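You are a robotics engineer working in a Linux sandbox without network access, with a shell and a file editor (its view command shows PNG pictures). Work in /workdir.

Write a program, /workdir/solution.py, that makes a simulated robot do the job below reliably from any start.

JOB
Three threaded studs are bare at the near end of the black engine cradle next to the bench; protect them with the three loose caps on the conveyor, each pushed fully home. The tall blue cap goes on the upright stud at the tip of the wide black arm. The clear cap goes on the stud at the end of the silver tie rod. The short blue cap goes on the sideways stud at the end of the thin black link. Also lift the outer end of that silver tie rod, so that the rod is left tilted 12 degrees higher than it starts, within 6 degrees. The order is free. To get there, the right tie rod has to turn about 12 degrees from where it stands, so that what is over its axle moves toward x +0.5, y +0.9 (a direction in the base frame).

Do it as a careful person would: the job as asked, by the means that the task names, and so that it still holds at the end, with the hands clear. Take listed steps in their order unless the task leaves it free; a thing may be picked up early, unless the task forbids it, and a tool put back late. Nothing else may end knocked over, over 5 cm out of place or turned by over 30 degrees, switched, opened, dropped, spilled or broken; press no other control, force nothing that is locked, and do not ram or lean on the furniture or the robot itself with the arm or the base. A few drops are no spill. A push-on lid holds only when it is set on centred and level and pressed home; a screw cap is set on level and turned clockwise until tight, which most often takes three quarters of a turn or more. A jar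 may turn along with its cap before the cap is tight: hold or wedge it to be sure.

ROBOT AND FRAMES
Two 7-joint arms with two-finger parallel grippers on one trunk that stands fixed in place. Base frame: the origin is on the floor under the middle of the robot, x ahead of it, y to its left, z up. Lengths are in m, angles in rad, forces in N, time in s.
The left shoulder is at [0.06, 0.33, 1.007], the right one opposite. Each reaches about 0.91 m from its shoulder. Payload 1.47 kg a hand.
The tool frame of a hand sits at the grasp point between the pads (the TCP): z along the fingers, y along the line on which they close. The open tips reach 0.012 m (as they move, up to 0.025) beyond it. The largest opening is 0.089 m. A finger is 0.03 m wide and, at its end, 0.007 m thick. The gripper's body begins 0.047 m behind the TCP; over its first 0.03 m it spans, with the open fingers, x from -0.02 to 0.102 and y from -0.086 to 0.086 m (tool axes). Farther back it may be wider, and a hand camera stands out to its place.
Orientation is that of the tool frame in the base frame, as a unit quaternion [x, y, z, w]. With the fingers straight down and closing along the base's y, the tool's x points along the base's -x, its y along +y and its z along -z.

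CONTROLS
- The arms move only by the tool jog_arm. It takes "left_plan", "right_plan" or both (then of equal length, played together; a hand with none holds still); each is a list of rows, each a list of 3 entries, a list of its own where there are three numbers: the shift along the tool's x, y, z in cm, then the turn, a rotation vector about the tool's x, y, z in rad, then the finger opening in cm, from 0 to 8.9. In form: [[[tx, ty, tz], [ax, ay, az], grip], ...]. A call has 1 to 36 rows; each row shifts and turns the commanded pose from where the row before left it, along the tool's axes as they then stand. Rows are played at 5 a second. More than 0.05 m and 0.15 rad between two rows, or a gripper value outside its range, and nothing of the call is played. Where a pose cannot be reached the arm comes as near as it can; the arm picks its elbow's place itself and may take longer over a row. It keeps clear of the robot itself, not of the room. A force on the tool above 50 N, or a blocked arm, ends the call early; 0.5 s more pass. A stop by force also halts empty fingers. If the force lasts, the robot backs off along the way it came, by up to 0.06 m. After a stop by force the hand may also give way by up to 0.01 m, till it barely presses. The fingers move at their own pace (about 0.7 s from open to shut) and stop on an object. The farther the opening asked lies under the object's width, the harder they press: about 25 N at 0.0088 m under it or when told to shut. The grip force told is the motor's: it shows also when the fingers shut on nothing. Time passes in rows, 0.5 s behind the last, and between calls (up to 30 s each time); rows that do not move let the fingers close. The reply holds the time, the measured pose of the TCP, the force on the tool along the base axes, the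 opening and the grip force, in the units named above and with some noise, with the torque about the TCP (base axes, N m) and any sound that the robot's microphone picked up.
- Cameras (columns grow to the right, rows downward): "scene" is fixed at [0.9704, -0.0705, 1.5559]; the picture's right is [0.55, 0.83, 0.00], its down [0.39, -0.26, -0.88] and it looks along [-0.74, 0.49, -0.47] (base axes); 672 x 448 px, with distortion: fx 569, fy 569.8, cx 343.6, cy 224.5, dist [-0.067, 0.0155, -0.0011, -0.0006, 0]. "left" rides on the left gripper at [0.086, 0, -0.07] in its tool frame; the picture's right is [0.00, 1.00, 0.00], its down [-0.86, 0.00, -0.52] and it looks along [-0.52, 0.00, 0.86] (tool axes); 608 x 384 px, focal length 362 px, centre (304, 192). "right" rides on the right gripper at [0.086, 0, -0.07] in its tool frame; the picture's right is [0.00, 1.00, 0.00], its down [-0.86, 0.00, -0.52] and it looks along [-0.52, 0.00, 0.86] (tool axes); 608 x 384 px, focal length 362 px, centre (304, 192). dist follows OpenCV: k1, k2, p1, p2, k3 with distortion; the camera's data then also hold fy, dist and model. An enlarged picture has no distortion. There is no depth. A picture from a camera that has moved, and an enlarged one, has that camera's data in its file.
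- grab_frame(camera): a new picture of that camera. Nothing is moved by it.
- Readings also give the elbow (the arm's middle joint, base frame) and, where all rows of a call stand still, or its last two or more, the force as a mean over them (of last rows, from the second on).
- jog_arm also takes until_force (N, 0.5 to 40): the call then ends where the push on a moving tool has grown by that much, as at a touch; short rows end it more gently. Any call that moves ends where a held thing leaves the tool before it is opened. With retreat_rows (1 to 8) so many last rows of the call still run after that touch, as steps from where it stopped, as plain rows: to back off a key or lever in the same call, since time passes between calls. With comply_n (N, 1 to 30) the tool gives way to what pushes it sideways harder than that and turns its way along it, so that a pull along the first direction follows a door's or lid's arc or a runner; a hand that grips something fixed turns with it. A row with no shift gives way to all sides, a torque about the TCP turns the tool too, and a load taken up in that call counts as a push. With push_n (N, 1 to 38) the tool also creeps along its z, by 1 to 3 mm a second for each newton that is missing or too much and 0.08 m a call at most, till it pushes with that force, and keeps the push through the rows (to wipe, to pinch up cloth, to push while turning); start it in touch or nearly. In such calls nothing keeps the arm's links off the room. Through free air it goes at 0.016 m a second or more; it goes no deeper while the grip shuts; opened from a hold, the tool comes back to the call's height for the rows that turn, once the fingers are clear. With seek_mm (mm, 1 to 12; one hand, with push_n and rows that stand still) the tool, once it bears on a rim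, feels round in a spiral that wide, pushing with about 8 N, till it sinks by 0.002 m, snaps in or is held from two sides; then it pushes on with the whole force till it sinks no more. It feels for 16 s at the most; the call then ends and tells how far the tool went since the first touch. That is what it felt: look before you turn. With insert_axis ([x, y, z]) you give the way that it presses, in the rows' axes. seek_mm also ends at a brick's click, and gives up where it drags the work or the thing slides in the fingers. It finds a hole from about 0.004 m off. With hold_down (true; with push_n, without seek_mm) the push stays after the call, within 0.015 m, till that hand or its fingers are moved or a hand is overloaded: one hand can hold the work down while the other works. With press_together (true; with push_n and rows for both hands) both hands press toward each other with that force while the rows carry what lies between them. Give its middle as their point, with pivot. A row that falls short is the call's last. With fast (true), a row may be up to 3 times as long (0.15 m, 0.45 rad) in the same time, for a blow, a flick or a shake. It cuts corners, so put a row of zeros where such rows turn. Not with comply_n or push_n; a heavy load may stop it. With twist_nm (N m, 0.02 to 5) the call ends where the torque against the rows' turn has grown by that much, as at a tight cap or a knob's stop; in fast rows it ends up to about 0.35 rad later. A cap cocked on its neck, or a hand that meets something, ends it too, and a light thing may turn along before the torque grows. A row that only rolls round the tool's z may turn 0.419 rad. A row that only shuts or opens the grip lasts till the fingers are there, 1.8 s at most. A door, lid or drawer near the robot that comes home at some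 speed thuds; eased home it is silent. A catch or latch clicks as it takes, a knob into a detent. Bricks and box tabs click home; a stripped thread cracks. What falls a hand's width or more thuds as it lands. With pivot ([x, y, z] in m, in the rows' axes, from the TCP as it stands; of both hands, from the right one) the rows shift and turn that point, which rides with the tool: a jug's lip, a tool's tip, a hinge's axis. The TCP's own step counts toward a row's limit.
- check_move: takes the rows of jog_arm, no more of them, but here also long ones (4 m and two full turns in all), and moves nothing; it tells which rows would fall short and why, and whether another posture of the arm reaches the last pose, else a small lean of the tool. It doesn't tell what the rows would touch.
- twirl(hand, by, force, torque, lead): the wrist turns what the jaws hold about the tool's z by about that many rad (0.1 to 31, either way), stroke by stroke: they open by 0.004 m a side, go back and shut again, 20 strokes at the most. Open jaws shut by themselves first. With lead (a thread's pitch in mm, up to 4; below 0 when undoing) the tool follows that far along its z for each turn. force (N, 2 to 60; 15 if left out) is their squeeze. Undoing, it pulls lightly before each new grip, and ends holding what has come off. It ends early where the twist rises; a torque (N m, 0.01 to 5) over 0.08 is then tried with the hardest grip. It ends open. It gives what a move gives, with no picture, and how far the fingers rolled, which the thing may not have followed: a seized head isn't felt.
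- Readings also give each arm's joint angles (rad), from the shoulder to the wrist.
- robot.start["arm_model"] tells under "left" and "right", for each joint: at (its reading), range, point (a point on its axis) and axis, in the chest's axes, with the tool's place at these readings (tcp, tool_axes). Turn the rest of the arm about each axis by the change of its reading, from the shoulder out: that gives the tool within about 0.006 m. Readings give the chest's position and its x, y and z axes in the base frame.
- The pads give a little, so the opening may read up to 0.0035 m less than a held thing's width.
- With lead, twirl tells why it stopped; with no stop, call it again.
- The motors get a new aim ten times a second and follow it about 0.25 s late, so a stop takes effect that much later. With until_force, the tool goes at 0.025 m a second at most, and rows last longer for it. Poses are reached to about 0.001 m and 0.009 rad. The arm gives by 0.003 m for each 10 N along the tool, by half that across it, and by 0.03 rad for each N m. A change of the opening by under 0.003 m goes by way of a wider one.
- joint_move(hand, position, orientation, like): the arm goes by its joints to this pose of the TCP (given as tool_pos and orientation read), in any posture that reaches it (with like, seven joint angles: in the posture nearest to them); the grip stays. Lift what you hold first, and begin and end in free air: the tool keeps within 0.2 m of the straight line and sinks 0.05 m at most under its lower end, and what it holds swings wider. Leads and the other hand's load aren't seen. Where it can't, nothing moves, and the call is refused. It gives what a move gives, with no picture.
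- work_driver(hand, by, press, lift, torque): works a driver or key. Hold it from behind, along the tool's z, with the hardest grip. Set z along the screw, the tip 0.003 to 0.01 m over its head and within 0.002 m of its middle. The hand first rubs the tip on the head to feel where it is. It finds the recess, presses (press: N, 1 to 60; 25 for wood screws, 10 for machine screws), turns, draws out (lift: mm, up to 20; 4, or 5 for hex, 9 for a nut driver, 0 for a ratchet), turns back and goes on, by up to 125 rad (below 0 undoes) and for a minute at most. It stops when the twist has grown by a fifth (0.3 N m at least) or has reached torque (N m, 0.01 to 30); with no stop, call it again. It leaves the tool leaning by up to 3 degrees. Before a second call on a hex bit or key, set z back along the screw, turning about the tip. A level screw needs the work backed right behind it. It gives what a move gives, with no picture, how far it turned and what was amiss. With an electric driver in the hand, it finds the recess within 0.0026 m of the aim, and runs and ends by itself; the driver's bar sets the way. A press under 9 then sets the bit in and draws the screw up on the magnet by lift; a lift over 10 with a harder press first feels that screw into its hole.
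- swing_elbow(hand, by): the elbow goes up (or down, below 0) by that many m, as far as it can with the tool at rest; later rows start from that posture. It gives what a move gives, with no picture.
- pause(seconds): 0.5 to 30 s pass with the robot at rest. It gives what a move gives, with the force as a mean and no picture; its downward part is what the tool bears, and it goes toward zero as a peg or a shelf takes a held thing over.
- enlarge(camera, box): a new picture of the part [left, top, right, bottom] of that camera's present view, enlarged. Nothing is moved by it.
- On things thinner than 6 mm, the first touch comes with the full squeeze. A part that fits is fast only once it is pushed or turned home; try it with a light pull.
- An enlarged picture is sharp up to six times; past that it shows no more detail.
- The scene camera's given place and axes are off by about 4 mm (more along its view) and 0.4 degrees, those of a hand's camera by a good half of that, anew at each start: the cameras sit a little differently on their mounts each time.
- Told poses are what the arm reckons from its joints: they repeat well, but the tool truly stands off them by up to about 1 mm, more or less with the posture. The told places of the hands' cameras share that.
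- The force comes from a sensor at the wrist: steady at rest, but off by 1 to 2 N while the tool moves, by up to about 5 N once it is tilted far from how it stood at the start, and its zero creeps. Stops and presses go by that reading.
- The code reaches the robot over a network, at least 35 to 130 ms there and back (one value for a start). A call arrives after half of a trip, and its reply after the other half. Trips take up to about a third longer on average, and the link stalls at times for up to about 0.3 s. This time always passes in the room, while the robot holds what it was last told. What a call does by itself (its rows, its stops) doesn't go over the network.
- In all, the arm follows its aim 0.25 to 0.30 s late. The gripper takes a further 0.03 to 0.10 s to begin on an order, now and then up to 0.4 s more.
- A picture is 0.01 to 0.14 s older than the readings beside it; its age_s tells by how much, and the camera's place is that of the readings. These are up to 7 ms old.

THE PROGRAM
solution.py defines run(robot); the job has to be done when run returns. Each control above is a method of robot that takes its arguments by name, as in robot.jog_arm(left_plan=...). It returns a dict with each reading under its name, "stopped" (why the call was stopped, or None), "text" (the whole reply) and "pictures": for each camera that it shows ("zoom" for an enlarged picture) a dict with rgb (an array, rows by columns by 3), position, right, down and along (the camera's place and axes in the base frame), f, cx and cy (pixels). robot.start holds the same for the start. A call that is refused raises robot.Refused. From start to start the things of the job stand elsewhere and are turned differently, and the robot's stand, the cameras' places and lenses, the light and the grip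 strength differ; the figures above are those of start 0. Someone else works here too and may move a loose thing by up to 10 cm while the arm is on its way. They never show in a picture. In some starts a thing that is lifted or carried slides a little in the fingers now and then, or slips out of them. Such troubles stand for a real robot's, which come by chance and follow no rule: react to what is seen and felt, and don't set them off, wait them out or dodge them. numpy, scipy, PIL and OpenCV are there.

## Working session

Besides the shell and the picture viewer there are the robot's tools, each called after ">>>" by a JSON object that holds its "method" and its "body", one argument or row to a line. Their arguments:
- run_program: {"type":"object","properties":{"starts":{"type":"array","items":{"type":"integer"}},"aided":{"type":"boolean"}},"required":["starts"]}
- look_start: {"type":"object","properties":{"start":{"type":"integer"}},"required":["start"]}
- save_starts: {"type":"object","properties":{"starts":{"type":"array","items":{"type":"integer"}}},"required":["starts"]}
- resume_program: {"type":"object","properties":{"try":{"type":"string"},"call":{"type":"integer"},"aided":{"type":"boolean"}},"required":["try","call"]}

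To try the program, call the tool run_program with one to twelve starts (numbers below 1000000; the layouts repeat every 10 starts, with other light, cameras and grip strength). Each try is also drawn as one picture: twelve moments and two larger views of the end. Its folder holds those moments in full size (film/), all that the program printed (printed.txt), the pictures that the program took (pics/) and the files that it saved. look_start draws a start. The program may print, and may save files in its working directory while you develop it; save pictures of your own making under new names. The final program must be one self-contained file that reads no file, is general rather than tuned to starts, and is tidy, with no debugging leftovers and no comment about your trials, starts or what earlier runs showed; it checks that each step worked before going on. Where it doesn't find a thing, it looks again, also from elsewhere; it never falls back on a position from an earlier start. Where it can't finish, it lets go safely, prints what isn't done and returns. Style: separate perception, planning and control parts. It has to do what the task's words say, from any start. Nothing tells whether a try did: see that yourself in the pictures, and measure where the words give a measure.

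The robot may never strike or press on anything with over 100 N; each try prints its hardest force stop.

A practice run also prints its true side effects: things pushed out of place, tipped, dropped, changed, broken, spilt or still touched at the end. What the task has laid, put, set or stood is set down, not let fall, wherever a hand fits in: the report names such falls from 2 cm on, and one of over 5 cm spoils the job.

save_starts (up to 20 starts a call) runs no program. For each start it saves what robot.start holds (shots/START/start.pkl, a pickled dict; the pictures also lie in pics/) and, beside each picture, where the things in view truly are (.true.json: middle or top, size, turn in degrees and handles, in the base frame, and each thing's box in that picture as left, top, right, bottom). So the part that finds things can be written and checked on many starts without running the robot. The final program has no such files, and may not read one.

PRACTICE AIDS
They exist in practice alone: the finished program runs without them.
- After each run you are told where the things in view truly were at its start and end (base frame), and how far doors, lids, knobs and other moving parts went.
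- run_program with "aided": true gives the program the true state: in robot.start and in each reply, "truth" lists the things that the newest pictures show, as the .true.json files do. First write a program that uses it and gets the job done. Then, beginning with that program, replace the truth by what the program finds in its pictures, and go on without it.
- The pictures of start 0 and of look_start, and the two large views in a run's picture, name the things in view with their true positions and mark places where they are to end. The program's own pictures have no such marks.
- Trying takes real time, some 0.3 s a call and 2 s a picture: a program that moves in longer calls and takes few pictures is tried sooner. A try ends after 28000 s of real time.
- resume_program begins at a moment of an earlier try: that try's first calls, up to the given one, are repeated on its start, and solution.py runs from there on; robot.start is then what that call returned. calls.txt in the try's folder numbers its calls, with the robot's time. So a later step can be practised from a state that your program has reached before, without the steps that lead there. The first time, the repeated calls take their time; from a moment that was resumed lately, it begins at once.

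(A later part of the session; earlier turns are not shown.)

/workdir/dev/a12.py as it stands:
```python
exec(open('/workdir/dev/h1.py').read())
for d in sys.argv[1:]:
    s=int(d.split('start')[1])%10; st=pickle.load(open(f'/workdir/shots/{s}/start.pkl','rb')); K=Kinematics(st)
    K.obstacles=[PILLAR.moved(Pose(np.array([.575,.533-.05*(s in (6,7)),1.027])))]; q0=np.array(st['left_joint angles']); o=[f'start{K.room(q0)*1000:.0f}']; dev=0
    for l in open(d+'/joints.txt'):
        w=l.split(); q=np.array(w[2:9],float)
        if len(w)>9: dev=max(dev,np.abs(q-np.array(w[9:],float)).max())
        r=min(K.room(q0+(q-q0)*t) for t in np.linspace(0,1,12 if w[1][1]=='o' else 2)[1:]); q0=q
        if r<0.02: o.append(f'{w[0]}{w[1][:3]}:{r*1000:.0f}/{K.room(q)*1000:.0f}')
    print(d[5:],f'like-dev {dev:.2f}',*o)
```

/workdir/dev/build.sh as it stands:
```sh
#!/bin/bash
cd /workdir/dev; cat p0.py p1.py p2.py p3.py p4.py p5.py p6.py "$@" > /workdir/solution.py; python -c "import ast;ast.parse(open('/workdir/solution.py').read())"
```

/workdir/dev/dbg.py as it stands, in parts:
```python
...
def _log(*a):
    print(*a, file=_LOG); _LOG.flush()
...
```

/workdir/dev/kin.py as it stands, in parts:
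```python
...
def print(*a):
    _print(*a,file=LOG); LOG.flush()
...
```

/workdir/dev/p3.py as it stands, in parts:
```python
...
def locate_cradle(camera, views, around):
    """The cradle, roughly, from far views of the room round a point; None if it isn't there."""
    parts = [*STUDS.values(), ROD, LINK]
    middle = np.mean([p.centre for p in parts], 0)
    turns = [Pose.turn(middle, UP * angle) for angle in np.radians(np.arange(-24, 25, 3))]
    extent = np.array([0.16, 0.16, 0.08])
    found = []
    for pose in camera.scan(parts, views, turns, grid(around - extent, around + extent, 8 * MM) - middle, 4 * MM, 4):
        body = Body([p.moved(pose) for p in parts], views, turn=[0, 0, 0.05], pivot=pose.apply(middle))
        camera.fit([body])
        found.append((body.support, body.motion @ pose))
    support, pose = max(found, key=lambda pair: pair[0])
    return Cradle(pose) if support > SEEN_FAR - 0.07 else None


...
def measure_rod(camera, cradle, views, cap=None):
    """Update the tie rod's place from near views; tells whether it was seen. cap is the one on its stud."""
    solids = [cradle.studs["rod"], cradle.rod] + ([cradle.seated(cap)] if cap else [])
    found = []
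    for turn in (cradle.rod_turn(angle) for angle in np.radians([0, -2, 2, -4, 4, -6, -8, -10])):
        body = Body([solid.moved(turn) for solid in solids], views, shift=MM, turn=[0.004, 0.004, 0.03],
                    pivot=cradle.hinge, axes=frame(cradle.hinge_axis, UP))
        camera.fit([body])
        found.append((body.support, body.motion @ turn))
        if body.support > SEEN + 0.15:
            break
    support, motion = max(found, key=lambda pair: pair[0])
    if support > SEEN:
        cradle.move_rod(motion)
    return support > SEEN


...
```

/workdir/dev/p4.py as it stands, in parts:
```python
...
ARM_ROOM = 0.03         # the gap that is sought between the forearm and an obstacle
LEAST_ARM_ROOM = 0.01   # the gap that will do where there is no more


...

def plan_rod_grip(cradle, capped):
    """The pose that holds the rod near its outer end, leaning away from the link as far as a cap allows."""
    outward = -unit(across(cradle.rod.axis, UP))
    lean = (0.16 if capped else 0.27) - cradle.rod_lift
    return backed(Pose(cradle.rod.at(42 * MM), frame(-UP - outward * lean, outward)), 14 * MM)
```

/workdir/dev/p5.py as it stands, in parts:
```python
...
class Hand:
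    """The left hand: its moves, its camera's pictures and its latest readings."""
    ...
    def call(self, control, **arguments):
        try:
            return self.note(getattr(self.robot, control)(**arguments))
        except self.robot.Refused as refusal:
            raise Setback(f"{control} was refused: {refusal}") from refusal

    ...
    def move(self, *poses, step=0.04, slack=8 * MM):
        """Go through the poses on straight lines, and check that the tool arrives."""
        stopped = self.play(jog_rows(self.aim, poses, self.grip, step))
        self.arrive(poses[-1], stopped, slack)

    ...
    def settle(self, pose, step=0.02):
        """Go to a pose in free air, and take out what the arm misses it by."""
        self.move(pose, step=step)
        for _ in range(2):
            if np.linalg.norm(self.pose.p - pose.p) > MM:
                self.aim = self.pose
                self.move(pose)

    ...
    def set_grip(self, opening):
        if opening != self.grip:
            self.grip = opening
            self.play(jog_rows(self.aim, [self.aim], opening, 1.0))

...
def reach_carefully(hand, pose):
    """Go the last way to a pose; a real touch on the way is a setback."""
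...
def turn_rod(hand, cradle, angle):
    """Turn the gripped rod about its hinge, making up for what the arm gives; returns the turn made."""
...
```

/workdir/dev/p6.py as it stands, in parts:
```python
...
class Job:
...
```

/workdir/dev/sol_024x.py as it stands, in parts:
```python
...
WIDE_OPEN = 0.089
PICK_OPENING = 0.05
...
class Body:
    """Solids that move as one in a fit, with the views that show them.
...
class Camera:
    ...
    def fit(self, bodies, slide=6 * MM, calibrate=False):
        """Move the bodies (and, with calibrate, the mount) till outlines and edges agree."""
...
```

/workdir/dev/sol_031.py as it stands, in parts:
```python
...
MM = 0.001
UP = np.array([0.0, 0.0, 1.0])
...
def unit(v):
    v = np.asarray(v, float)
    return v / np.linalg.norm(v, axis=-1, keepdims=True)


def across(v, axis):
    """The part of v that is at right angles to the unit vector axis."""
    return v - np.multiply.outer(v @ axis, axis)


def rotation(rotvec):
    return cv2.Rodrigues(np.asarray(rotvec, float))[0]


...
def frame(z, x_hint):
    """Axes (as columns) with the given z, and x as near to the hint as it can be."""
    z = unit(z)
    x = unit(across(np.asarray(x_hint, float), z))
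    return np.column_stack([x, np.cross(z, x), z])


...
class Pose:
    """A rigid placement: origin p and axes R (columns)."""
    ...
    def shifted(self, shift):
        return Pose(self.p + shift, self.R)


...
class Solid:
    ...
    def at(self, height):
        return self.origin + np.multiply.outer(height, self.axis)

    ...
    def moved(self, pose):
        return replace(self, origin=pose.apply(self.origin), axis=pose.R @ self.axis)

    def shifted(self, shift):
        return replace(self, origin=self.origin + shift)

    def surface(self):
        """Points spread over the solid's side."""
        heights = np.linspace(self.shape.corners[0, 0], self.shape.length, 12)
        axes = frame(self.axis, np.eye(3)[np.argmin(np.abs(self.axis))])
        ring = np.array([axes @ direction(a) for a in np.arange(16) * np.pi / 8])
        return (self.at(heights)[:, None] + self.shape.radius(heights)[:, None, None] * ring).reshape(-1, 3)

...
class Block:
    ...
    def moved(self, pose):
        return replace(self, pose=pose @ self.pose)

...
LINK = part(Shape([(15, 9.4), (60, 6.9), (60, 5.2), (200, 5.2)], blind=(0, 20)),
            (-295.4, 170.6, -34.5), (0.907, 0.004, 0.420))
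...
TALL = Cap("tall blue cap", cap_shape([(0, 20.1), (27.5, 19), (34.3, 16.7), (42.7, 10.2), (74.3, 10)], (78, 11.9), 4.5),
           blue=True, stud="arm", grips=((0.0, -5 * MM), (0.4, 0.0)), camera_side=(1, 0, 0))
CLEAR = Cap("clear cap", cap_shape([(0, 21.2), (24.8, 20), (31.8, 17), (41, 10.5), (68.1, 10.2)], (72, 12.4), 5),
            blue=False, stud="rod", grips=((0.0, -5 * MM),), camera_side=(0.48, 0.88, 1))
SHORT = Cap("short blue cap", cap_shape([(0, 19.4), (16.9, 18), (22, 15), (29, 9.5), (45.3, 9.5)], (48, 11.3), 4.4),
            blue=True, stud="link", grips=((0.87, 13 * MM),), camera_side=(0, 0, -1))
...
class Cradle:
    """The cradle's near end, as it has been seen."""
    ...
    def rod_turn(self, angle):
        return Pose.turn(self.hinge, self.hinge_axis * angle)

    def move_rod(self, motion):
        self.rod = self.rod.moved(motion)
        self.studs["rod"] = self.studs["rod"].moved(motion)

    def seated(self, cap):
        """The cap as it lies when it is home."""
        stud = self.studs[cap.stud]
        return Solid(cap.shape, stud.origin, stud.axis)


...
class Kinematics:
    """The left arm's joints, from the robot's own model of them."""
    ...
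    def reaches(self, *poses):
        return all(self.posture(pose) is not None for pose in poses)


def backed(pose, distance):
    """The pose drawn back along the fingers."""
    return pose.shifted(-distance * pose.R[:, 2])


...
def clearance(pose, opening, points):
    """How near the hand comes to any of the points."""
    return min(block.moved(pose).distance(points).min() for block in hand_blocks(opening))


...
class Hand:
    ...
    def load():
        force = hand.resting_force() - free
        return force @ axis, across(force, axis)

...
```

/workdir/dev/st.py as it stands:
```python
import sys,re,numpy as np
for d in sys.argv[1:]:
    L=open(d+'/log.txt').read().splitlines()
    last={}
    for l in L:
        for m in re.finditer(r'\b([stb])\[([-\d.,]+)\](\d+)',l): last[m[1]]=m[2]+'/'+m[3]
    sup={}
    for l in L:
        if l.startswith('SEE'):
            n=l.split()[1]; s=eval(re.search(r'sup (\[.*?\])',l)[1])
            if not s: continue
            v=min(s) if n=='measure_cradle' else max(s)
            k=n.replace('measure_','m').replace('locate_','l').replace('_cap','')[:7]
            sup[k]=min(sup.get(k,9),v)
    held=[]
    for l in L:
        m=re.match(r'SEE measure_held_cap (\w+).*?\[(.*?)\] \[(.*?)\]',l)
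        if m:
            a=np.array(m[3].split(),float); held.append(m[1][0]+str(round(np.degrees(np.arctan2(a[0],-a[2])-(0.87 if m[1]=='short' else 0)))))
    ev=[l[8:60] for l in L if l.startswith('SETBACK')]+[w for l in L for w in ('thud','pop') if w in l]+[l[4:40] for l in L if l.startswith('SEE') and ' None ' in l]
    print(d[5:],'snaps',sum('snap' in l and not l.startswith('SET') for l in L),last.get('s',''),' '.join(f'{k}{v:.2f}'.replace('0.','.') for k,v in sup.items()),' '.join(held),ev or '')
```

View /tmp/m.png

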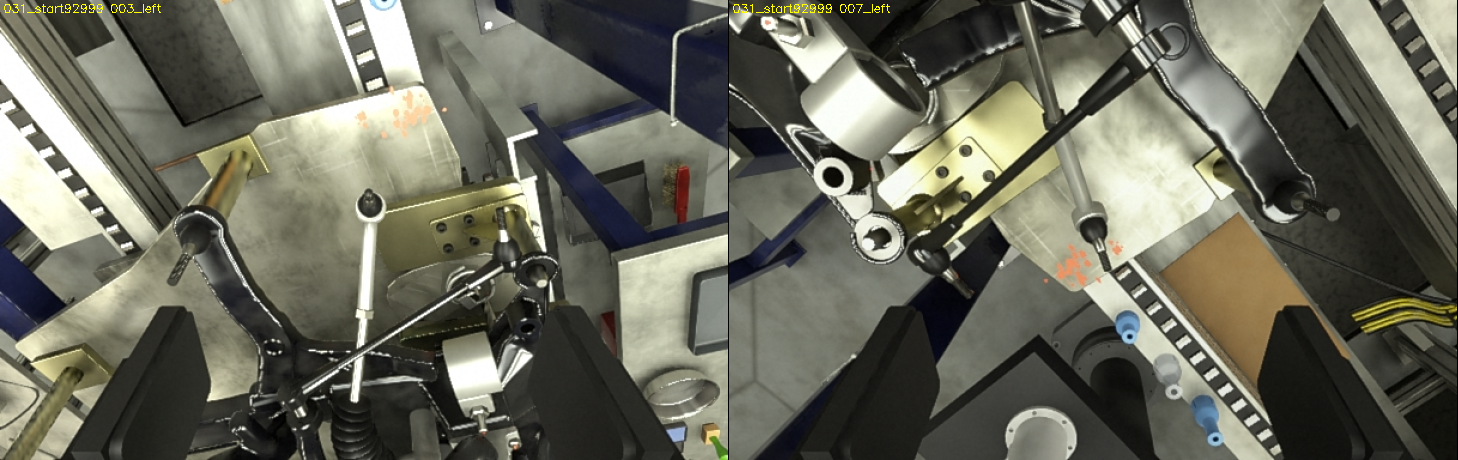

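```bash
cd /workdir; cat > dev/a15.py <<'E'
import json,pickle
exec(open('/workdir/dev/sol_031.py').read())
np.set_printoptions(precision=3,suppress=True,linewidth=170)
O=np.array([0.5755,0.5328,1.027])
c=json.load(open('/workdir/runs/031_start92999/pics/007_left.json'))
def bp(u,v,z):
    u,v=(u-729.6)/1.2,v/1.2
    d=np.array(c['along'])+np.array(c['right'])*(u-304)/c['f']+np.array(c['down'])*(v-192)/c['f']; p=np.array(c['position']); return p+d*(z-p[2])/d[2]
edge=np.array([bp(*q,1.025) for q in [(1275,222),(1258,195),(1215,135),(1165,70),(1150,30)]]); print((edge-O)*1000)
E_=np.vstack([np.linspace(a,b,12) for a,b in zip(edge[:-1],edge[1:])]); E_=np.vstack([E_,E_-UP*0.025])
kin=Kinematics(pickle.load(open('/workdir/shots/0/start.pkl','rb')))
def grip(cr,lean,roll,back,at=42):
    outward=-unit(across(cr.rod.axis,UP)); side=np.cross(UP,outward)
    R=frame(-UP-outward*lean,outward)
    R=rotation(-cr.rod.axis*roll)@R
    return backed(Pose(cr.rod.at(at*MM),R),back*MM)
for capped,lift0 in ((0,0),(1,5)):
  for roll in (0,20,30,35,40):
    for lean,back in ((0.27,14),(0.27,8),(0.16,14),(0.16,8)):
        cr=Cradle(Pose(O)); cr.move_rod(cr.rod_turn(np.radians(lift0)))
        g=grip(cr,lean-np.radians(lift0),np.radians(roll),back)
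        own=(cr.seated(CLEAR) if capped else cr.studs['rod']).surface()
        link=LINK.moved(cr.pose); L=np.vstack([link.shifted(link.axis*d).surface() for d in (0,0.005,0.01,0.07,0.075)])
        obs={'arm':E_,'tall':cr.seated(TALL).surface(),'link':L,'short':cr.seated(SHORT).surface()}
        poses=[backed(g,d) for d in (0.09,0.06,0.03,0)]+[cr.rod_turn(np.radians(a))@g for a in (5,10,15-lift0)]
        poses+=[backed(poses[-1],0.05)]
        print(capped,roll,lean,back,'z',g.R[:,2],{k:round(1000*min(clearance(p,0.05,v) for p in poses)) for k,v in obs.items()},'own',round(1000*min(clearance(p,0.05,own) for p in poses[:4])),kin.reaches(poses[0],g,poses[-2]))
E
python dev/a15.py
```

```text
[[-22.792 -11.992  -2.   ]
 [-20.544  17.61   -2.   ]
 [-19.148  82.879  -2.   ]
 [-19.851 150.407  -2.   ]
 [-10.736 181.57   -2.   ]]
0 0 0.27 14 z [ 0.105  0.238 -0.965] {'arm': 46, 'tall': 73, 'link': 10, 'short': 50} own 16 True
0 0 0.27 8 z [ 0.105  0.238 -0.965] {'arm': 45, 'tall': 73, 'link': 8, 'short': 48} own 10 True
0 0 0.16 14 z [ 0.064  0.144 -0.987] {'arm': 43, 'tall': 73, 'link': 4, 'short': 52} own 17 True
0 0 0.16 8 z [ 0.064  0.144 -0.987] {'arm': 42, 'tall': 73, 'link': 1, 'short': 50} own 16 True
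0 20 0.27 14 z [ 0.396  0.078 -0.915] {'arm': 76, 'tall': 100, 'link': 0, 'short': 20} own 16 False
0 20 0.27 8 z [ 0.396  0.078 -0.915] {'arm': 72, 'tall': 98, 'link': 0, 'short': 20} own 15 False
0 20 0.16 14 z [ 0.344 -0.011 -0.939] {'arm': 72, 'tall': 100, 'link': 0, 'short': 20} own 16 False
0 20 0.16 8 z [ 0.344 -0.011 -0.939] {'arm': 68, 'tall': 98, 'link': 0, 'short': 20} own 16 False
0 30 0.27 14 z [ 0.521 -0.016 -0.854] {'arm': 93, 'tall': 115, 'link': 0, 'short': 2} own 17 False
0 30 0.27 8 z [ 0.521 -0.016 -0.854] {'arm': 89, 'tall': 112, 'link': 0, 'short': 2} own 17 False
0 30 0.16 14 z [ 0.465 -0.102 -0.879] {'arm': 89, 'tall': 115, 'link': 0, 'short': 2} own 16 False
0 30 0.16 8 z [ 0.465 -0.102 -0.879] {'arm': 85, 'tall': 112, 'link': 0, 'short': 2} own 16 False
0 35 0.27 14 z [ 0.577 -0.066 -0.814] {'arm': 97, 'tall': 123, 'link': 0, 'short': 0} own 17 False
0 35 0.27 8 z [ 0.577 -0.066 -0.814] {'arm': 95, 'tall': 120, 'link': 0, 'short': 0} own 17 False
0 35 0.16 14 z [ 0.519 -0.15  -0.841] {'arm': 97, 'tall': 123, 'link': 0, 'short': 0} own 16 False
0 35 0.16 8 z [ 0.519 -0.15  -0.841] {'arm': 93, 'tall': 119, 'link': 0, 'short': 0} own 16 False
0 40 0.27 14 z [ 0.627 -0.117 -0.77 ] {'arm': 98, 'tall': 132, 'link': 0, 'short': 0} own 17 False
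0 40 0.27 8 z [ 0.627 -0.117 -0.77 ] {'arm': 95, 'tall': 128, 'link': 0, 'short': 0} own 17 False
0 40 0.16 14 z [ 0.568 -0.199 -0.799] {'arm': 97, 'tall': 131, 'link': 0, 'short': 0} own 17 False
0 40 0.16 8 z [ 0.568 -0.199 -0.799] {'arm': 95, 'tall': 127, 'link': 0, 'short': 0} own 17 False
1 0 0.27 14 z [ 0.073  0.164 -0.984] {'arm': 50, 'tall': 74, 'link': 16, 'short': 59} own 0 True
1 0 0.27 8 z [ 0.073  0.164 -0.984] {'arm': 48, 'tall': 74, 'link': 13, 'short': 56} own 0 True
1 0 0.16 14 z [ 0.03   0.066 -0.997] {'arm': 47, 'tall': 74, 'link': 9, 'short': 63} own 5 True
1 0 0.16 8 z [ 0.03   0.066 -0.997] {'arm': 46, 'tall': 74, 'link': 7, 'short': 59} own 0 True
1 20 0.27 14 z [ 0.365  0.007 -0.931] {'arm': 83, 'tall': 101, 'link': 0, 'short': 26} own 2 False
1 20 0.27 8 z [ 0.365  0.007 -0.931] {'arm': 79, 'tall': 99, 'link': 0, 'short': 26} own 0 False
1 20 0.16 14 z [ 0.311 -0.086 -0.946] {'arm': 79, 'tall': 101, 'link': 0, 'short': 27} own 11 False
1 20 0.16 8 z [ 0.311 -0.086 -0.946] {'arm': 75, 'tall': 99, 'link': 0, 'short': 26} own 5 False
1 30 0.27 14 z [ 0.492 -0.083 -0.866] {'arm': 97, 'tall': 117, 'link': 0, 'short': 11} own 8 False
1 30 0.27 8 z [ 0.492 -0.083 -0.866] {'arm': 95, 'tall': 114, 'link': 0, 'short': 11} own 2 False
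1 30 0.16 14 z [ 0.434 -0.173 -0.884] {'arm': 96, 'tall': 117, 'link': 0, 'short': 11} own 15 False
1 30 0.16 8 z [ 0.434 -0.173 -0.884] {'arm': 92, 'tall': 114, 'link': 0, 'short': 11} own 10 False
1 35 0.27 14 z [ 0.549 -0.13  -0.825] {'arm': 98, 'tall': 125, 'link': 0, 'short': 2} own 12 False
1 35 0.27 8 z [ 0.549 -0.13  -0.825] {'arm': 96, 'tall': 122, 'link': 0, 'short': 2} own 6 False
1 35 0.16 14 z [ 0.489 -0.218 -0.845] {'arm': 98, 'tall': 125, 'link': 0, 'short': 2} own 14 False
1 35 0.16 8 z [ 0.489 -0.218 -0.845] {'arm': 96, 'tall': 121, 'link': 0, 'short': 2} own 14 False
1 40 0.27 14 z [ 0.602 -0.177 -0.779] {'arm': 99, 'tall': 133, 'link': 0, 'short': 0} own 14 False
1 40 0.27 8 z [ 0.602 -0.177 -0.779] {'arm': 96, 'tall': 129, 'link': 0, 'short': 0} own 10 False
1 40 0.16 14 z [ 0.54  -0.263 -0.8  ] {'arm': 99, 'tall': 132, 'link': 0, 'short': 0} own 14 False
1 40 0.16 8 z [ 0.54  -0.263 -0.8  ] {'arm': 96, 'tall': 129, 'link': 0, 'short': 0} own 14 False
```

```bash
cd /workdir; sed -i 's/rotation(-cr.rod.axis\*roll)/rotation(cr.rod.axis*roll)/; s/for roll in (0,20,30,35,40)/for roll in (20,30,35)/; s/((0.27,14),(0.27,8),(0.16,14),(0.16,8))/((0.27,14),(0.27,9),(0.16,9))/' dev/a15.py; python dev/a15.py | tail -18 | tr -d "'"
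```

```text
0 20 0.27 14 z [-0.208  0.345 -0.915] {arm: 13, tall: 20, link: 29, short: 87} own 16 True
0 20 0.27 9 z [-0.208  0.345 -0.915] {arm: 13, tall: 20, link: 26, short: 83} own 12 True
0 20 0.16 9 z [-0.239  0.248 -0.939] {arm: 10, tall: 20, link: 16, short: 86} own 15 True
0 30 0.27 14 z [-0.362  0.374 -0.854] {arm: 0, tall: 0, link: 35, short: 104} own 16 True
0 30 0.27 9 z [-0.362  0.374 -0.854] {arm: 0, tall: 0, link: 32, short: 101} own 15 True
0 30 0.16 9 z [-0.388  0.276 -0.879] {arm: 0, tall: 0, link: 22, short: 100} own 15 True
0 35 0.27 14 z [-0.437  0.382 -0.814] {arm: 0, tall: 0, link: 37, short: 105} own 16 True
0 35 0.27 9 z [-0.437  0.382 -0.814] {arm: 0, tall: 0, link: 35, short: 101} own 16 True
0 35 0.16 9 z [-0.46   0.284 -0.841] {arm: 0, tall: 0, link: 25, short: 100} own 15 True
1 20 0.27 14 z [-0.239  0.276 -0.931] {arm: 23, tall: 26, link: 33, short: 97} own 0 True
1 20 0.27 9 z [-0.239  0.276 -0.931] {arm: 20, tall: 26, link: 31, short: 93} own 0 True
1 20 0.16 9 z [-0.272  0.175 -0.946] {arm: 16, tall: 26, link: 20, short: 94} own 1 True
1 30 0.27 14 z [-0.39   0.311 -0.866] {arm: 5, tall: 0, link: 37, short: 104} own 1 True
1 30 0.27 9 z [-0.39   0.311 -0.866] {arm: 5, tall: 0, link: 35, short: 101} own 0 True
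1 30 0.16 9 z [-0.418  0.208 -0.884] {arm: 3, tall: 0, link: 25, short: 100} own 4 True
1 35 0.27 14 z [-0.463  0.323 -0.825] {arm: 0, tall: 0, link: 39, short: 105} own 4 True
1 35 0.27 9 z [-0.463  0.323 -0.825] {arm: 0, tall: 0, link: 37, short: 101} own 0 True
1 35 0.16 9 z [-0.489  0.219 -0.845] {arm: 0, tall: 0, link: 26, short: 100} own 7 True
```

```bash
cd /workdir; cat > dev/x9.py <<'E'


def run(robot):
    hand = Hand(robot, None); hand.grip = WIDE_OPEN
    O = np.array([0.5755, 0.5328, 1.027])
    def truth():
        r = hand.call('pause', seconds=0.5)
        t = {t['name']: t for t in robot.grab_frame(camera='scene')['truth']}
        return t['right tie rod']['now'], t['right tie rod']['centre'], r['left_grip_force']
    def grip_pose(cr, roll, back):
        outward = -unit(across(cr.rod.axis, UP))
        R = rotation(cr.rod.axis * np.radians(roll)) @ frame(-UP - outward * (0.27 - cr.rod_lift), outward)
        return backed(Pose(cr.rod.at(42 * MM), R), back * MM)
    cr = Cradle(Pose(O))
    hand.set_grip(PICK_OPENING)
    for roll, back, opening in ((22, 9, 0.0), (22, 9, 0.0115), (22, 9, 0.013), (0, 14, 0.0115)):
        a0 = truth()[0]
        cr = Cradle(Pose(O)); cr.move_rod(cr.rod_turn(np.radians(a0)))
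        g = grip_pose(cr, roll, back)
        hand.move(backed(g, 0.09)); hand.settle(backed(g, 0.04)); reach_carefully(hand, g)
        hand.set_grip(opening)
        made = turn_rod(hand, cr, np.radians(13 - a0))
        F = hand.force
        res = truth()
        print('roll', roll, 'opening', opening, 'from', a0, 'hand made', round(np.degrees(made), 1), 'rod', res, 'F', F)
        hand.set_grip(PICK_OPENING); hand.move(backed(hand.aim, 0.05), step=0.02, slack=0.02)
        a = truth()[0]
        cr = Cradle(Pose(O)); cr.move_rod(cr.rod_turn(np.radians(a)))
        g = grip_pose(cr, 22, 9)
        hand.settle(backed(g, 0.05)); reach_carefully(hand, g); hand.set_grip(0.0)
        turn_rod(hand, cr, np.radians(0.5 - a))
        hand.set_grip(PICK_OPENING); hand.move(backed(hand.aim, 0.07), step=0.02, slack=0.02)
E
dev/build.sh dbg.py x9.py; sed -n 79,85p runs/031_start92999/calls.txt
```

```text
79 140.0 s jog_arm
80 140.1 s enlarge
81 141.6 s jog_arm
82 142.6 s jog_arm
83 147.5 s joint_move
84 149.0 s jog_arm
85 150.2 s jog_arm
```

>>> {"method": "resume_program", "body": {
  "try": "031_start92999",
  "call": 83,
  "aided": true
}}

```text
start 92999: the program crashed; ended at 194 s after 33 calls; force stops 0; side effects: none; picture: runs/033_start92999/film.png
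truly, at the start (base frame, m): right ball joint stud middle [0.575, 0.533, 1.043], turned to -0.0 degrees (shut -180.0, open 180.0); right tie rod stud middle [0.411, 0.598, 0.954], turned to 0.0 degrees (shut -180.0, open 180.0); right link stud middle [0.278, 0.683, 0.989], turned to 0.0 degrees (shut -180.0, open 180.0); right tie rod middle [0.443, 0.674, 0.98], turned to -0.1 degrees (shut 0.0, open 20.0); sheet clip lever middle [-0.003, 0.674, 1.341], turned to -0.0 degrees (shut 0.0, open 20.0)
truly, at the end (base frame, m): right tie rod stud middle [0.398, 0.593, 0.975], turned to 0.0 degrees (shut -180.0, open 180.0); right tie rod middle [0.434, 0.669, 0.993], turned to 5.5 degrees (shut 0.0, open 20.0); right stabiliser link middle [0.398, 0.703, 1.046], turned to -0.0 degrees (shut 0.0, open 70.0); right control arm middle [0.564, 0.725, 1.018], turned to -0.1 degrees (shut 0.0, open 14.0); ball joint cap middle [0.575, 0.533, 1.066], turned -78.0 degrees; short link cap middle [0.327, 0.42, 0.799], turned -90.0 degrees; tie rod cap middle [0.327, 0.32, 0.811], turned -90.0 degrees
truly, parts that move: right ball joint stud turns from -180 (shut) to 180 (open) degrees: -0 at the start, -0 to -0 on the way, 0 at the end; right tie rod stud turns from -180 (shut) to 180 (open) degrees: 0 at the start, 0 to 0 on the way, 0 at the end; right link stud turns from -180 (shut) to 180 (open) degrees: 0 at the start, 0 to 0 on the way, -0 at the end; right tie rod turns from 0 (shut) to 20 (open) degrees: -0.1 at the start, -0.2 to 12.9 on the way, 5.5 at the end; sheet clip lever turns from 0 (shut) to 20 (open) degrees: -0 at the start, -0 to -0 on the way, -0 at the end; right stabiliser link turns from 0 (shut) to 70 (open) degrees: -0 at the start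, -0 to -0 on the way, -0 at the end; right control arm turns from 0 (shut) to 14 (open) degrees: -0.1 at the start, -0.1 to -0.1 on the way, -0.1 at the end
roll 22 opening 0.0 from -0.1 hand made 13.1 rod (12.9, [0.434, 0.658, 1.013], 21.3) F [  8.6   6.9 -13.4]
Traceback (most recent call last):
  File "solution.py", line 1605, in run
    made = turn_rod(hand, cr, np.radians(13 - a0))
  File "solution.py", line 1187, in turn_rod
    hand.move(*(cradle.rod_turn(a) @ grip for a in np.linspace(asked, further, 4)[1:]), step=4 * MM, slack=0.03)
    ~~~~~~~~~^^^^^^^^^^^^^^^^^^^^^^^^^^^^^^^^^^^^^^^^^^^^^^^^^^^^^^^^^^^^^^^^^^^^^^^^^^^^^^^^^^^^^^^^^^^^^^^^^^^
  File "solution.py", line 1065, in move
    self.arrive(poses[-1], stopped, slack)
    ~~~~~~~~~~~^^^^^^^^^^^^^^^^^^^^^^^^^^^
  File "solution.py", line 1081, in arrive
    raise Setback("the hand did not get to where it was sent")
<run_path>.Setback: the hand did not get to where it was sent
```

```bash
cd /workdir; cp dev/sol_031.py solution.py; sed -E 's/[sbt]\[0\.[0-9].*//' runs/033_start92999/log.txt | grep -v grab | cut -c1-170
```

```text
  2 t148.4 jog_a1 [0.4191 0.6212 1.1965] F [ 0.  -0.5  0.2] w 0.05    -0.1 
  3 t149.5 pause0 [0.4191 0.6212 1.1964] F [ 0.  -0.5  0.2] w 0.05    -0.1 
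  4 t151.9 jog_a4 [0.4541 0.6124 1.0503] F [ 0.6 -0.5 -0.1] w 0.05    -0.1 
  5 t153.9 jog_a3 [0.4428 0.6296 1.0051] F [ 0.5 -0.6 -0.2] w 0.05    -0.1 
  6 t155.0 pause0 [0.4428 0.6297 1.0051] F [ 0.6 -0.5 -0.1] w 0.05    -0.1 
  7 t157.3 jog_a5u [0.4327 0.644  0.969 ] F [ 0.8 -0.4 -0.4] w 0.05    -0.1 
  8 t158.6 jog_a1 [0.4327 0.6437 0.9685] F [ 0.8  0.7 -0.1] w 0.0176    -0.2 
  9 t161.6 jog_a12 [0.4244 0.6283 1.0031] F [  9.8   7.8 -13.7] w 0.0176    10.9 
  10 t162.9 jog_a3 [0.4232 0.626  1.0095] F [  8.6   6.9 -13.4] w 0.0176    12.9 
  11 t164.0 pause0 [0.4231 0.626  1.0096] F [  8.3   6.8 -12.9] w 0.0176    12.9 
  12 t165.8 jog_a1 [0.4231 0.626  1.0097] F [ 0.6 -0.2 -0.5] w 0.0496    12.9 
  13 t167.0 jog_a3 [0.4393 0.6173 1.062 ] F [ 0.5 -0.1 -0.5] w 0.0496    12.9 
  14 t168.1 pause0 [0.4395 0.6173 1.0624] F [ 0.5 -0.3 -0.4] w 0.0496    12.9 
  15 t169.0 jog_a1 [0.4385 0.6172 1.0563] F [ 0.7 -0.5 -0.3] w 0.0496    12.9 
  16 t169.9 jog_a1 [0.4392 0.6188 1.0555] F [ 0.6 -0.3 -0.5] w 0.0496    12.9 
  17 t171.0 pause0 [0.4392 0.6188 1.0555] F [ 0.7 -0.5 -0.3] w 0.0496    12.9 
  18 t173.7 jog_a5u [0.4232 0.6271 1.0084] F [ 0.5 -0.4 -0.2] w 0.0496    12.9 
  19 t174.9 jog_a1 [0.423  0.6272 1.0081] F [-0.5  0.1 -0.2] w 0.0176    12.8 
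  20 t177.9 jog_a12 [0.432  0.6437 0.9702] F [-2.3 -2.2  0.7] w 0.0176    0.5 
  21 t179.2 jog_a1 [0.4331 0.644  0.9702] F [ 0.7 -0.4  0. ] w 0.0496    0.5 
  22 t180.7 jog_a4 [0.4477 0.6193 1.0337] F [ 0.6 -0.5 -0.4] w 0.0496    0.5 
  23 t181.8 pause0 [0.4478 0.6195 1.0336] F [ 0.4 -0.4 -0.1] w 0.0496    0.5 
  24 t182.7 jog_a1 [0.4545 0.6128 1.0506] F [ 0.8 -0.5 -0.6] w 0.0496    0.5 
  25 t184.0 jog_a3 [0.4417 0.6304 1.0062] F [ 0.8 -0.6  0. ] w 0.0496    0.5 
  26 t184.8 jog_a1 [0.4429 0.6298 1.0066] F [ 0.7 -0.4  0. ] w 0.0496    0.5 
  27 t185.9 pause0 [0.4429 0.6297 1.0066] F [ 0.7 -0.5 -0.1] w 0.0496    0.5 
  28 t188.2 jog_a5u [0.4325 0.6435 0.9697] F [ 0.3 -0.5 -0.1] w 0.0496    0.5 
  29 t190.0 jog_a1 [0.4324 0.6436 0.9696] F [-2.1 -1.5  0.3] w 0.0176    0.4 
  30 t193.6 jog_a12 [0.4264 0.6248 1.0094] F [ 0.8 -0.2 -0.4] w 0.0112   stopped in row 12 (left hand): the held thing left the tool; 5.5 
```

```bash
cd /workdir; sed -i 's/for roll in (20,30,35)/for roll in (22,)/; s/((0.27,14),(0.27,9),(0.16,9))/((0.27,9),(0.2,9),(0.16,14),(0.1,14),(0.1,9),(0.05,9))/; s/((0,0),(1,5))/((0,0),(1,0),(1,7))/' dev/a15.py; python dev/a15.py | tail -18 | tr -d "'" | cut -d' ' -f1-4,8-
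```

```text
0 22 0.27 9  0.352 -0.905] {arm: 10, tall: 13, link: 28, short: 87} own 13 True
0 22 0.2 9 0.291 -0.921] {arm: 9, tall: 13, link: 21, short: 88} own 15 True
0 22 0.16 14  0.255 -0.929] {arm: 8, tall: 13, link: 19, short: 93} own 16 True
0 22 0.1 14 0.199 -0.938] {arm: 7, tall: 13, link: 13, short: 93} own 16 True
0 22 0.1 9 0.199 -0.938] {arm: 7, tall: 13, link: 11, short: 89} own 14 True
0 22 0.05 9 0.151 -0.943] {arm: 6, tall: 13, link: 6, short: 89} own 14 True
1 22 0.27 9  0.352 -0.905] {arm: 10, tall: 13, link: 28, short: 87} own 0 True
1 22 0.2 9 0.291 -0.921] {arm: 9, tall: 13, link: 21, short: 88} own 0 True
1 22 0.16 14  0.255 -0.929] {arm: 8, tall: 13, link: 19, short: 93} own 7 True
1 22 0.1 14 0.199 -0.938] {arm: 7, tall: 13, link: 13, short: 93} own 12 True
1 22 0.1 9 0.199 -0.938] {arm: 7, tall: 13, link: 11, short: 89} own 7 True
1 22 0.05 9 0.151 -0.943] {arm: 6, tall: 13, link: 6, short: 89} own 11 True
1 22 0.27 9 0.256 -0.925] {arm: 20, tall: 23, link: 33, short: 100} own 0 True
1 22 0.2 9 0.191 -0.934] {arm: 18, tall: 23, link: 26, short: 100} own 0 True
1 22 0.16 14 0.153 -0.937] {arm: 19, tall: 23, link: 24, short: 102} own 7 True
1 22 0.1 14 0.096 -0.939] {arm: 16, tall: 23, link: 18, short: 102} own 11 True
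1 22 0.1 9 0.096 -0.939] {arm: 14, tall: 23, link: 16, short: 99} own 6 True
1 22 0.05 9 0.047 -0.938] {arm: 13, tall: 23, link: 12, short: 99} own 10 True
```

```bash
cd /workdir/dev; python - <<'E'
s=open('p4.py').read()
i=s.index('def plan_rod_grip'); 
s=s[:i]+'''def plan_rod_grip(cradle, capped):
    """The pose that holds the rod near its outer end, leaning away from the link as far as a cap allows.

    The hand is rolled about the rod, so that one finger bears a part of the load from below.
    """
    outward = -unit(across(cradle.rod.axis, UP))
    lean, depth = (0.1, 14 * MM) if capped else (0.27, 9 * MM)
    upright = frame(-UP - outward * (lean - cradle.rod_lift), outward)
    return backed(Pose(cradle.rod.at(42 * MM), rotation(cradle.rod.axis * ROD_GRIP_ROLL) @ upright), depth)


'''
old="LEAST_ARM_ROOM = 0.01   # the gap that will do where there is no more\n"
assert old in s
s=s.replace(old,old+"ROD_GRIP_ROLL = 0.38    # rad: as far as the hand can roll about the rod and keep clear of the wide arm\n")
open('p4.py','w').write(s)
s=open('p3.py').read()
old=s[s.index("    for turn in (cradle.rod_turn(angle) for angle"):s.index("        camera.fit([body])\n        found.append((body.support, body.motion @ turn))")]
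new='''    for swivel, lift in itertools.product(np.radians([0, -2.5, 2.5]), np.radians(sorted(range(-12, 13, 2), key=abs))):
        turn = Pose.turn(cradle.hinge, UP * swivel) @ cradle.rod_turn(lift)
        body = Body([solid.moved(turn) for solid in solids], views, shift=MM, turn=[0.012, 0.006, 0.03],
                    pivot=cradle.hinge, axes=frame(cradle.hinge_axis, UP))
'''
s=s.replace(old,new)
open('p3.py','w').write(s)
E
sed -n '/^def measure_rod/,/^def best_cap/p' p3.py; tail -c 200 p4.py | cat -A | tail -4
cat > x10.py <<'E'


_sg = Hand.set_grip; _lift = Job.lift_rod; _WEAK = [0.0115, 0.0103]; _IN = [False]
def _sg2(self, opening):
    if _IN[0] and opening == 0.0 and _WEAK:
        opening = _WEAK.pop(0); _log('WEAK', opening)
    return _sg(self, opening)
def _lift2(self):
    _IN[0] = True
    try: return _lift(self)
    finally: _IN[0] = False
Hand.set_grip = _sg2; Job.lift_rod = _lift2
E
./build.sh dbg.py x10.py
```

```text
def measure_rod(camera, cradle, views, cap=None):
    """Update the tie rod's place from near views; tells whether it was seen. cap is the one on its stud."""
    solids = [cradle.studs["rod"], cradle.rod] + ([cradle.seated(cap)] if cap else [])
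    found = []
    for swivel, lift in itertools.product(np.radians([0, -2.5, 2.5]), np.radians(sorted(range(-12, 13, 2), key=abs))):
        turn = Pose.turn(cradle.hinge, UP * swivel) @ cradle.rod_turn(lift)
        body = Body([solid.moved(turn) for solid in solids], views, shift=MM, turn=[0.012, 0.006, 0.03],
                    pivot=cradle.hinge, axes=frame(cradle.hinge_axis, UP))
        camera.fit([body])
        found.append((body.support, body.motion @ turn))
        if body.support > SEEN + 0.15:
            break
    support, motion = max(found, key=lambda pair: pair[0])
    if support > SEEN:
        cradle.move_rod(motion)
    return support > SEEN


def best_cap_fit(camera, cap, bodies, least):
    upright = frame(-UP - outward * (lean - cradle.rod_lift), outward)$
    return backed(Pose(cradle.rod.at(42 * MM), rotation(cradle.rod.axis * ROD_GRIP_ROLL) @ upright), depth)$
$
$
```

>>> {"method": "run_program", "body": {
  "starts": [92999],
  "aided": true
}}

```text
start 92999: the program ran to its end; ended at 346 s after 199 calls; force stops 0; side effects: none; picture: runs/034_start92999/film.png
truly, at the start (base frame, m): right ball joint stud middle [0.575, 0.533, 1.043], turned to -0.0 degrees (shut -180.0, open 180.0); right tie rod stud middle [0.411, 0.598, 0.954], turned to 0.0 degrees (shut -180.0, open 180.0); right link stud middle [0.278, 0.683, 0.989], turned to 0.0 degrees (shut -180.0, open 180.0); right tie rod middle [0.443, 0.674, 0.98], turned to -0.1 degrees (shut 0.0, open 20.0); sheet clip lever middle [-0.003, 0.674, 1.341], turned to -0.0 degrees (shut 0.0, open 20.0)
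truly, at the end (base frame, m): right tie rod stud middle [0.391, 0.585, 1.002], turned to -0.0 degrees (shut -180.0, open 180.0); right link stud middle [0.278, 0.683, 0.989], turned to 0.0 degrees (shut -180.0, open 180.0); right tie rod middle [0.428, 0.662, 1.01], turned to 12.0 degrees (shut 0.0, open 20.0); ball joint cap middle [0.575, 0.533, 1.066], turned -96.0 degrees; tie rod cap middle [0.388, 0.572, 1.021], turned -22.0 degrees
truly, parts that move: right ball joint stud turns from -180 (shut) to 180 (open) degrees: -0 at the start, -0 to -0 on the way, -0 at the end; right tie rod stud turns from -180 (shut) to 180 (open) degrees: 0 at the start, 0 to 0 on the way, -0 at the end; right link stud turns from -180 (shut) to 180 (open) degrees: 0 at the start, 0 to 0 on the way, 0 at the end; right tie rod turns from 0 (shut) to 20 (open) degrees: -0.1 at the start, -0.2 to 12.4 on the way, 12 at the end; sheet clip lever turns from 0 (shut) to 20 (open) degrees: -0 at the start, -0 to -0 on the way, -0 at the end; right stabiliser link turns from 0 (shut) to 70 (open) degrees: -0 at the start, -0 to 0.1 on the way, 0.1 at the end; right control arm turns from 0 (shut) to 14 (open) degrees: -0.1 at the start, -0.1 to -0.1 on the way, -0.1 at the end
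lifting the tie rod: the hand did not get to where it was sent
done: three caps are home, and the tie rod is 12.2 degrees higher
```

```bash
cd /workdir; cp dev/sol_031.py solution.py; L=runs/034_start92999/log.txt; grep -E "measure_rod|SETBACK" $L | cut -c1-150; grep -A5 WEAK $L | sed -E 's/[sbt]\[0\.[0-9].*//' | cut -c1-150; python dev/st.py runs/034_start92999; cat dev/x6a.py | head -30
```

```text
SEE measure_rod  True sup [0.85] lift -0.2 0.1s
SETBACK lift_rod the hand did not get to where it was sent
SEE measure_rod  True sup [0.44, 0.37, 0.43, 0.37, 0.5, 0.36, 0.43, 0.28, 0.41, 0.22, 0.38, 0.21, 0.39, 0.53, 0.35, 0.82] lift 3.9 2.5s
SEE measure_rod  True sup [0.85] lift 12.5 0.2s
SEE measure_rod clear cap True sup [0.77] lift 12.2 0.3s
WEAK 0.0115
  88 t159.2 jog_a1 [0.4318 0.6434 0.9673] F [ 1.  -0.4 -0.2] w 0.0176    -0.2 
  89 t162.3 jog_a12 [0.4217 0.6275 1.0069] F [ 0.6 -0.2 -0.6] w 0.0116   stopped in row 12 (left hand): the held thing left the tool; 3.9 
SETBACK lift_rod the hand did not get to where it was sent
JOB recover
JOB let_go
--
WEAK 0.0103
  108 t195.0 jog_a1 [0.4201 0.6414 0.9792] F [ 1.9 -0.4 -2. ] w 0.0176    3.9 
  109 t197.4 jog_a9 [0.4151 0.6309 1.0039] F [  8.2   4.4 -14.4] w 0.0176    11.5 
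  110 t198.7 jog_a3 [0.4146 0.6298 1.007 ] F [  7.8   4.1 -15. ] w 0.0176    12.4 
JOB let_go
  111 t201.7 jog_a1 [0.4147 0.63   1.006 ] F [ 0.7 -0.2 -0.4] w 0.0496    12.4 
034_start92999 snaps 3 0.277,0.672,0.987/99 lcradle.67 mcradle.76 lstandi.73 confirm.89 mheld.84 mrod.77 lcap_on.75 t-1 t-1 c0 c0 s0 s1 ['lift_rod the hand did not get to where it was sent']
# forced troubles: rod first lifted too little (capped corrective lift), cap dropped 3 cm once
ROD_LIFT=np.radians(5)
_insp=Job.inspect
def _i(self):
    global ROD_LIFT
    ROD_LIFT=np.radians(12); return _insp(self)
Job.inspect=_i
_pick=Job.pick; _dropped=set()
def _p(self,cap):
    _pick(self,cap)
    if cap not in _dropped:
        _dropped.add(cap); h=self.hand
        h.move(h.aim.shifted(-UP*0.035)); h.set_grip(0.035); h.move(h.aim.shifted(UP*0.06)); h.set_grip(0.0); _log('FORCED drop')
Job.pick=_p
```

```bash
cd /workdir; head -7 dev/x6a.py | sed '1i\\n' > dev/x11.py; dev/build.sh dbg.py x11.py
```

```text
(no output)
```

>>> {"method": "run_program", "body": {
  "starts": [4006,4003],
  "aided": true
}}

```text
start 4006: the program ran to its end; ended at 390 s after 237 calls; force stops 0; side effects: none; picture: runs/035_start4006/film.png
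truly, at the start (base frame, m): right ball joint stud middle [0.575, 0.483, 1.043], turned to -0.0 degrees (shut -180.0, open 180.0); right tie rod stud middle [0.411, 0.548, 0.954], turned to 0.0 degrees (shut -180.0, open 180.0); right link stud middle [0.278, 0.633, 0.989], turned to 0.0 degrees (shut -180.0, open 180.0); right tie rod middle [0.443, 0.624, 0.98], turned to -0.1 degrees (shut 0.0, open 20.0); right stabiliser link middle [0.398, 0.654, 1.046], turned to -0.0 degrees (shut 0.0, open 70.0); right control arm middle [0.564, 0.675, 1.018], turned to -0.1 degrees (shut 0.0, open 14.0)
truly, at the end (base frame, m): right tie rod stud middle [0.4, 0.531, 0.999], turned to 0.0 degrees (shut -180.0, open 180.0); right link stud middle [0.278, 0.633, 0.989], turned to 0.0 degrees (shut -180.0, open 180.0); right tie rod middle [0.434, 0.609, 1.009], turned to 11.4 degrees (shut 0.0, open 20.0); tie rod cap middle [0.397, 0.518, 1.019], turned -23.0 degrees; ball joint cap middle [0.575, 0.483, 1.066], turned -90.0 degrees
truly, parts that move: right ball joint stud turns from -180 (shut) to 180 (open) degrees: -0 at the start, -0 to -0 on the way, 0 at the end; right tie rod stud turns from -180 (shut) to 180 (open) degrees: 0 at the start, 0 to 0 on the way, 0 at the end; right link stud turns from -180 (shut) to 180 (open) degrees: 0 at the start, 0 to 0 on the way, 0 at the end; right tie rod turns from 0 (shut) to 20 (open) degrees: -0.1 at the start, -0.1 to 11.4 on the way, 11.4 at the end; right stabiliser link turns from 0 (shut) to 70 (open) degrees: -0 at the start, -0 to -0 on the way, -0 at the end; right control arm turns from 0 (shut) to 14 (open) degrees: -0.1 at the start, -0.1 to -0.1 on the way, -0.1 at the end
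done: three caps are home, and the tie rod is 11.7 degrees higher

start 4003: the program ran to its end; ended at 406 s after 237 calls; force stops 0; side effects: none; picture: runs/035_start4003/film.png
truly, at the start (base frame, m): right ball joint stud middle [0.575, 0.533, 1.043], turned to -0.0 degrees (shut -180.0, open 180.0); right tie rod stud middle [0.411, 0.598, 0.954], turned to 0.0 degrees (shut -180.0, open 180.0); right link stud middle [0.278, 0.683, 0.989], turned to 0.0 degrees (shut -180.0, open 180.0); right tie rod middle [0.443, 0.674, 0.98], turned to -0.1 degrees (shut 0.0, open 20.0); right stabiliser link middle [0.398, 0.704, 1.046], turned to -0.0 degrees (shut 0.0, open 70.0); right control arm middle [0.564, 0.725, 1.018], turned to -0.1 degrees (shut 0.0, open 14.0)
truly, at the end (base frame, m): right tie rod stud middle [0.4, 0.581, 0.999], turned to -0.0 degrees (shut -180.0, open 180.0); right link stud middle [0.278, 0.683, 0.989], turned to -0.0 degrees (shut -180.0, open 180.0); right tie rod middle [0.434, 0.659, 1.008], turned to 11.4 degrees (shut 0.0, open 20.0); tie rod cap middle [0.397, 0.568, 1.019], turned -35.0 degrees; ball joint cap middle [0.575, 0.533, 1.066], turned -90.0 degrees
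truly, parts that move: right ball joint stud turns from -180 (shut) to 180 (open) degrees: -0 at the start, -0 to -0 on the way, 0 at the end; right tie rod stud turns from -180 (shut) to 180 (open) degrees: 0 at the start, 0 to 0 on the way, -0 at the end; right link stud turns from -180 (shut) to 180 (open) degrees: 0 at the start, 0 to 0 on the way, -0 at the end; right tie rod turns from 0 (shut) to 20 (open) degrees: -0.1 at the start, -0.2 to 11.4 on the way, 11.4 at the end; right stabiliser link turns from 0 (shut) to 70 (open) degrees: -0 at the start, -0 to -0 on the way, -0 at the end; right control arm turns from 0 (shut) to 14 (open) degrees: -0.1 at the start, -0.1 to -0.1 on the way, -0.1 at the end
done: three caps are home, and the tie rod is 11.6 degrees higher
```

```bash
cd /workdir; python dev/st.py runs/035_*; for d in runs/035_*; do python dev/a12.py $d | tail -2 | cut -c1-200; awk '/JOB lift_rod/{f=1} /JOB (cap_stud|inspect)/{f=0} f' $d/log.txt | grep -E 'a[0-9]+u' | sed -E 's/[sbt]\[0\.[0-9].*//' | cut -c1-130; done; dev/build.sh; cp solution.py dev/sol_036.py; awk 'length>120' solution.py | wc -l; diff solution.py dev/sol_031.py | wc -l; python -c "import solution"; rm -rf __pycache__
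```

```text
035_start4003 snaps 3 0.278,0.672,0.987/99 lcradle.64 mcradle.74 lstandi.73 confirm.88 mheld.79 mrod.74 lcap_on.72 t-1 t0 c0 c0 s0 s-2 s-2 
035_start4006 snaps 3 0.278,0.622,0.987/99 lcradle.58 mcradle.76 lstandi.68 confirm.90 mheld.75 mrod.70 lcap_on.68 t0 t-1 c0 c0 s0 s-4 
035_start4003 like-dev 0.32 start130
  86 t167.6 jog_a4u [0.4314 0.6445 0.9676] F [-0.2  0.   0.2] w 0.0498    -0.1 
  197 t337.8 jog_a5u [0.4291 0.6378 0.9898] F [ 0.1 -0.5  0.2] w 0.0498    4.8 
035_start4006 like-dev 0.37 start88 52joi:20/45
  90 t169.4 jog_a4u [0.4333 0.5959 0.9678] F [-0.2  0.2 -0.1] w 0.0496    -0.1 
  194 t324.4 jog_a5u [0.4306 0.588  0.9903] F [-0.1  0.3  0. ] w 0.0499    5.0 
0
23
```

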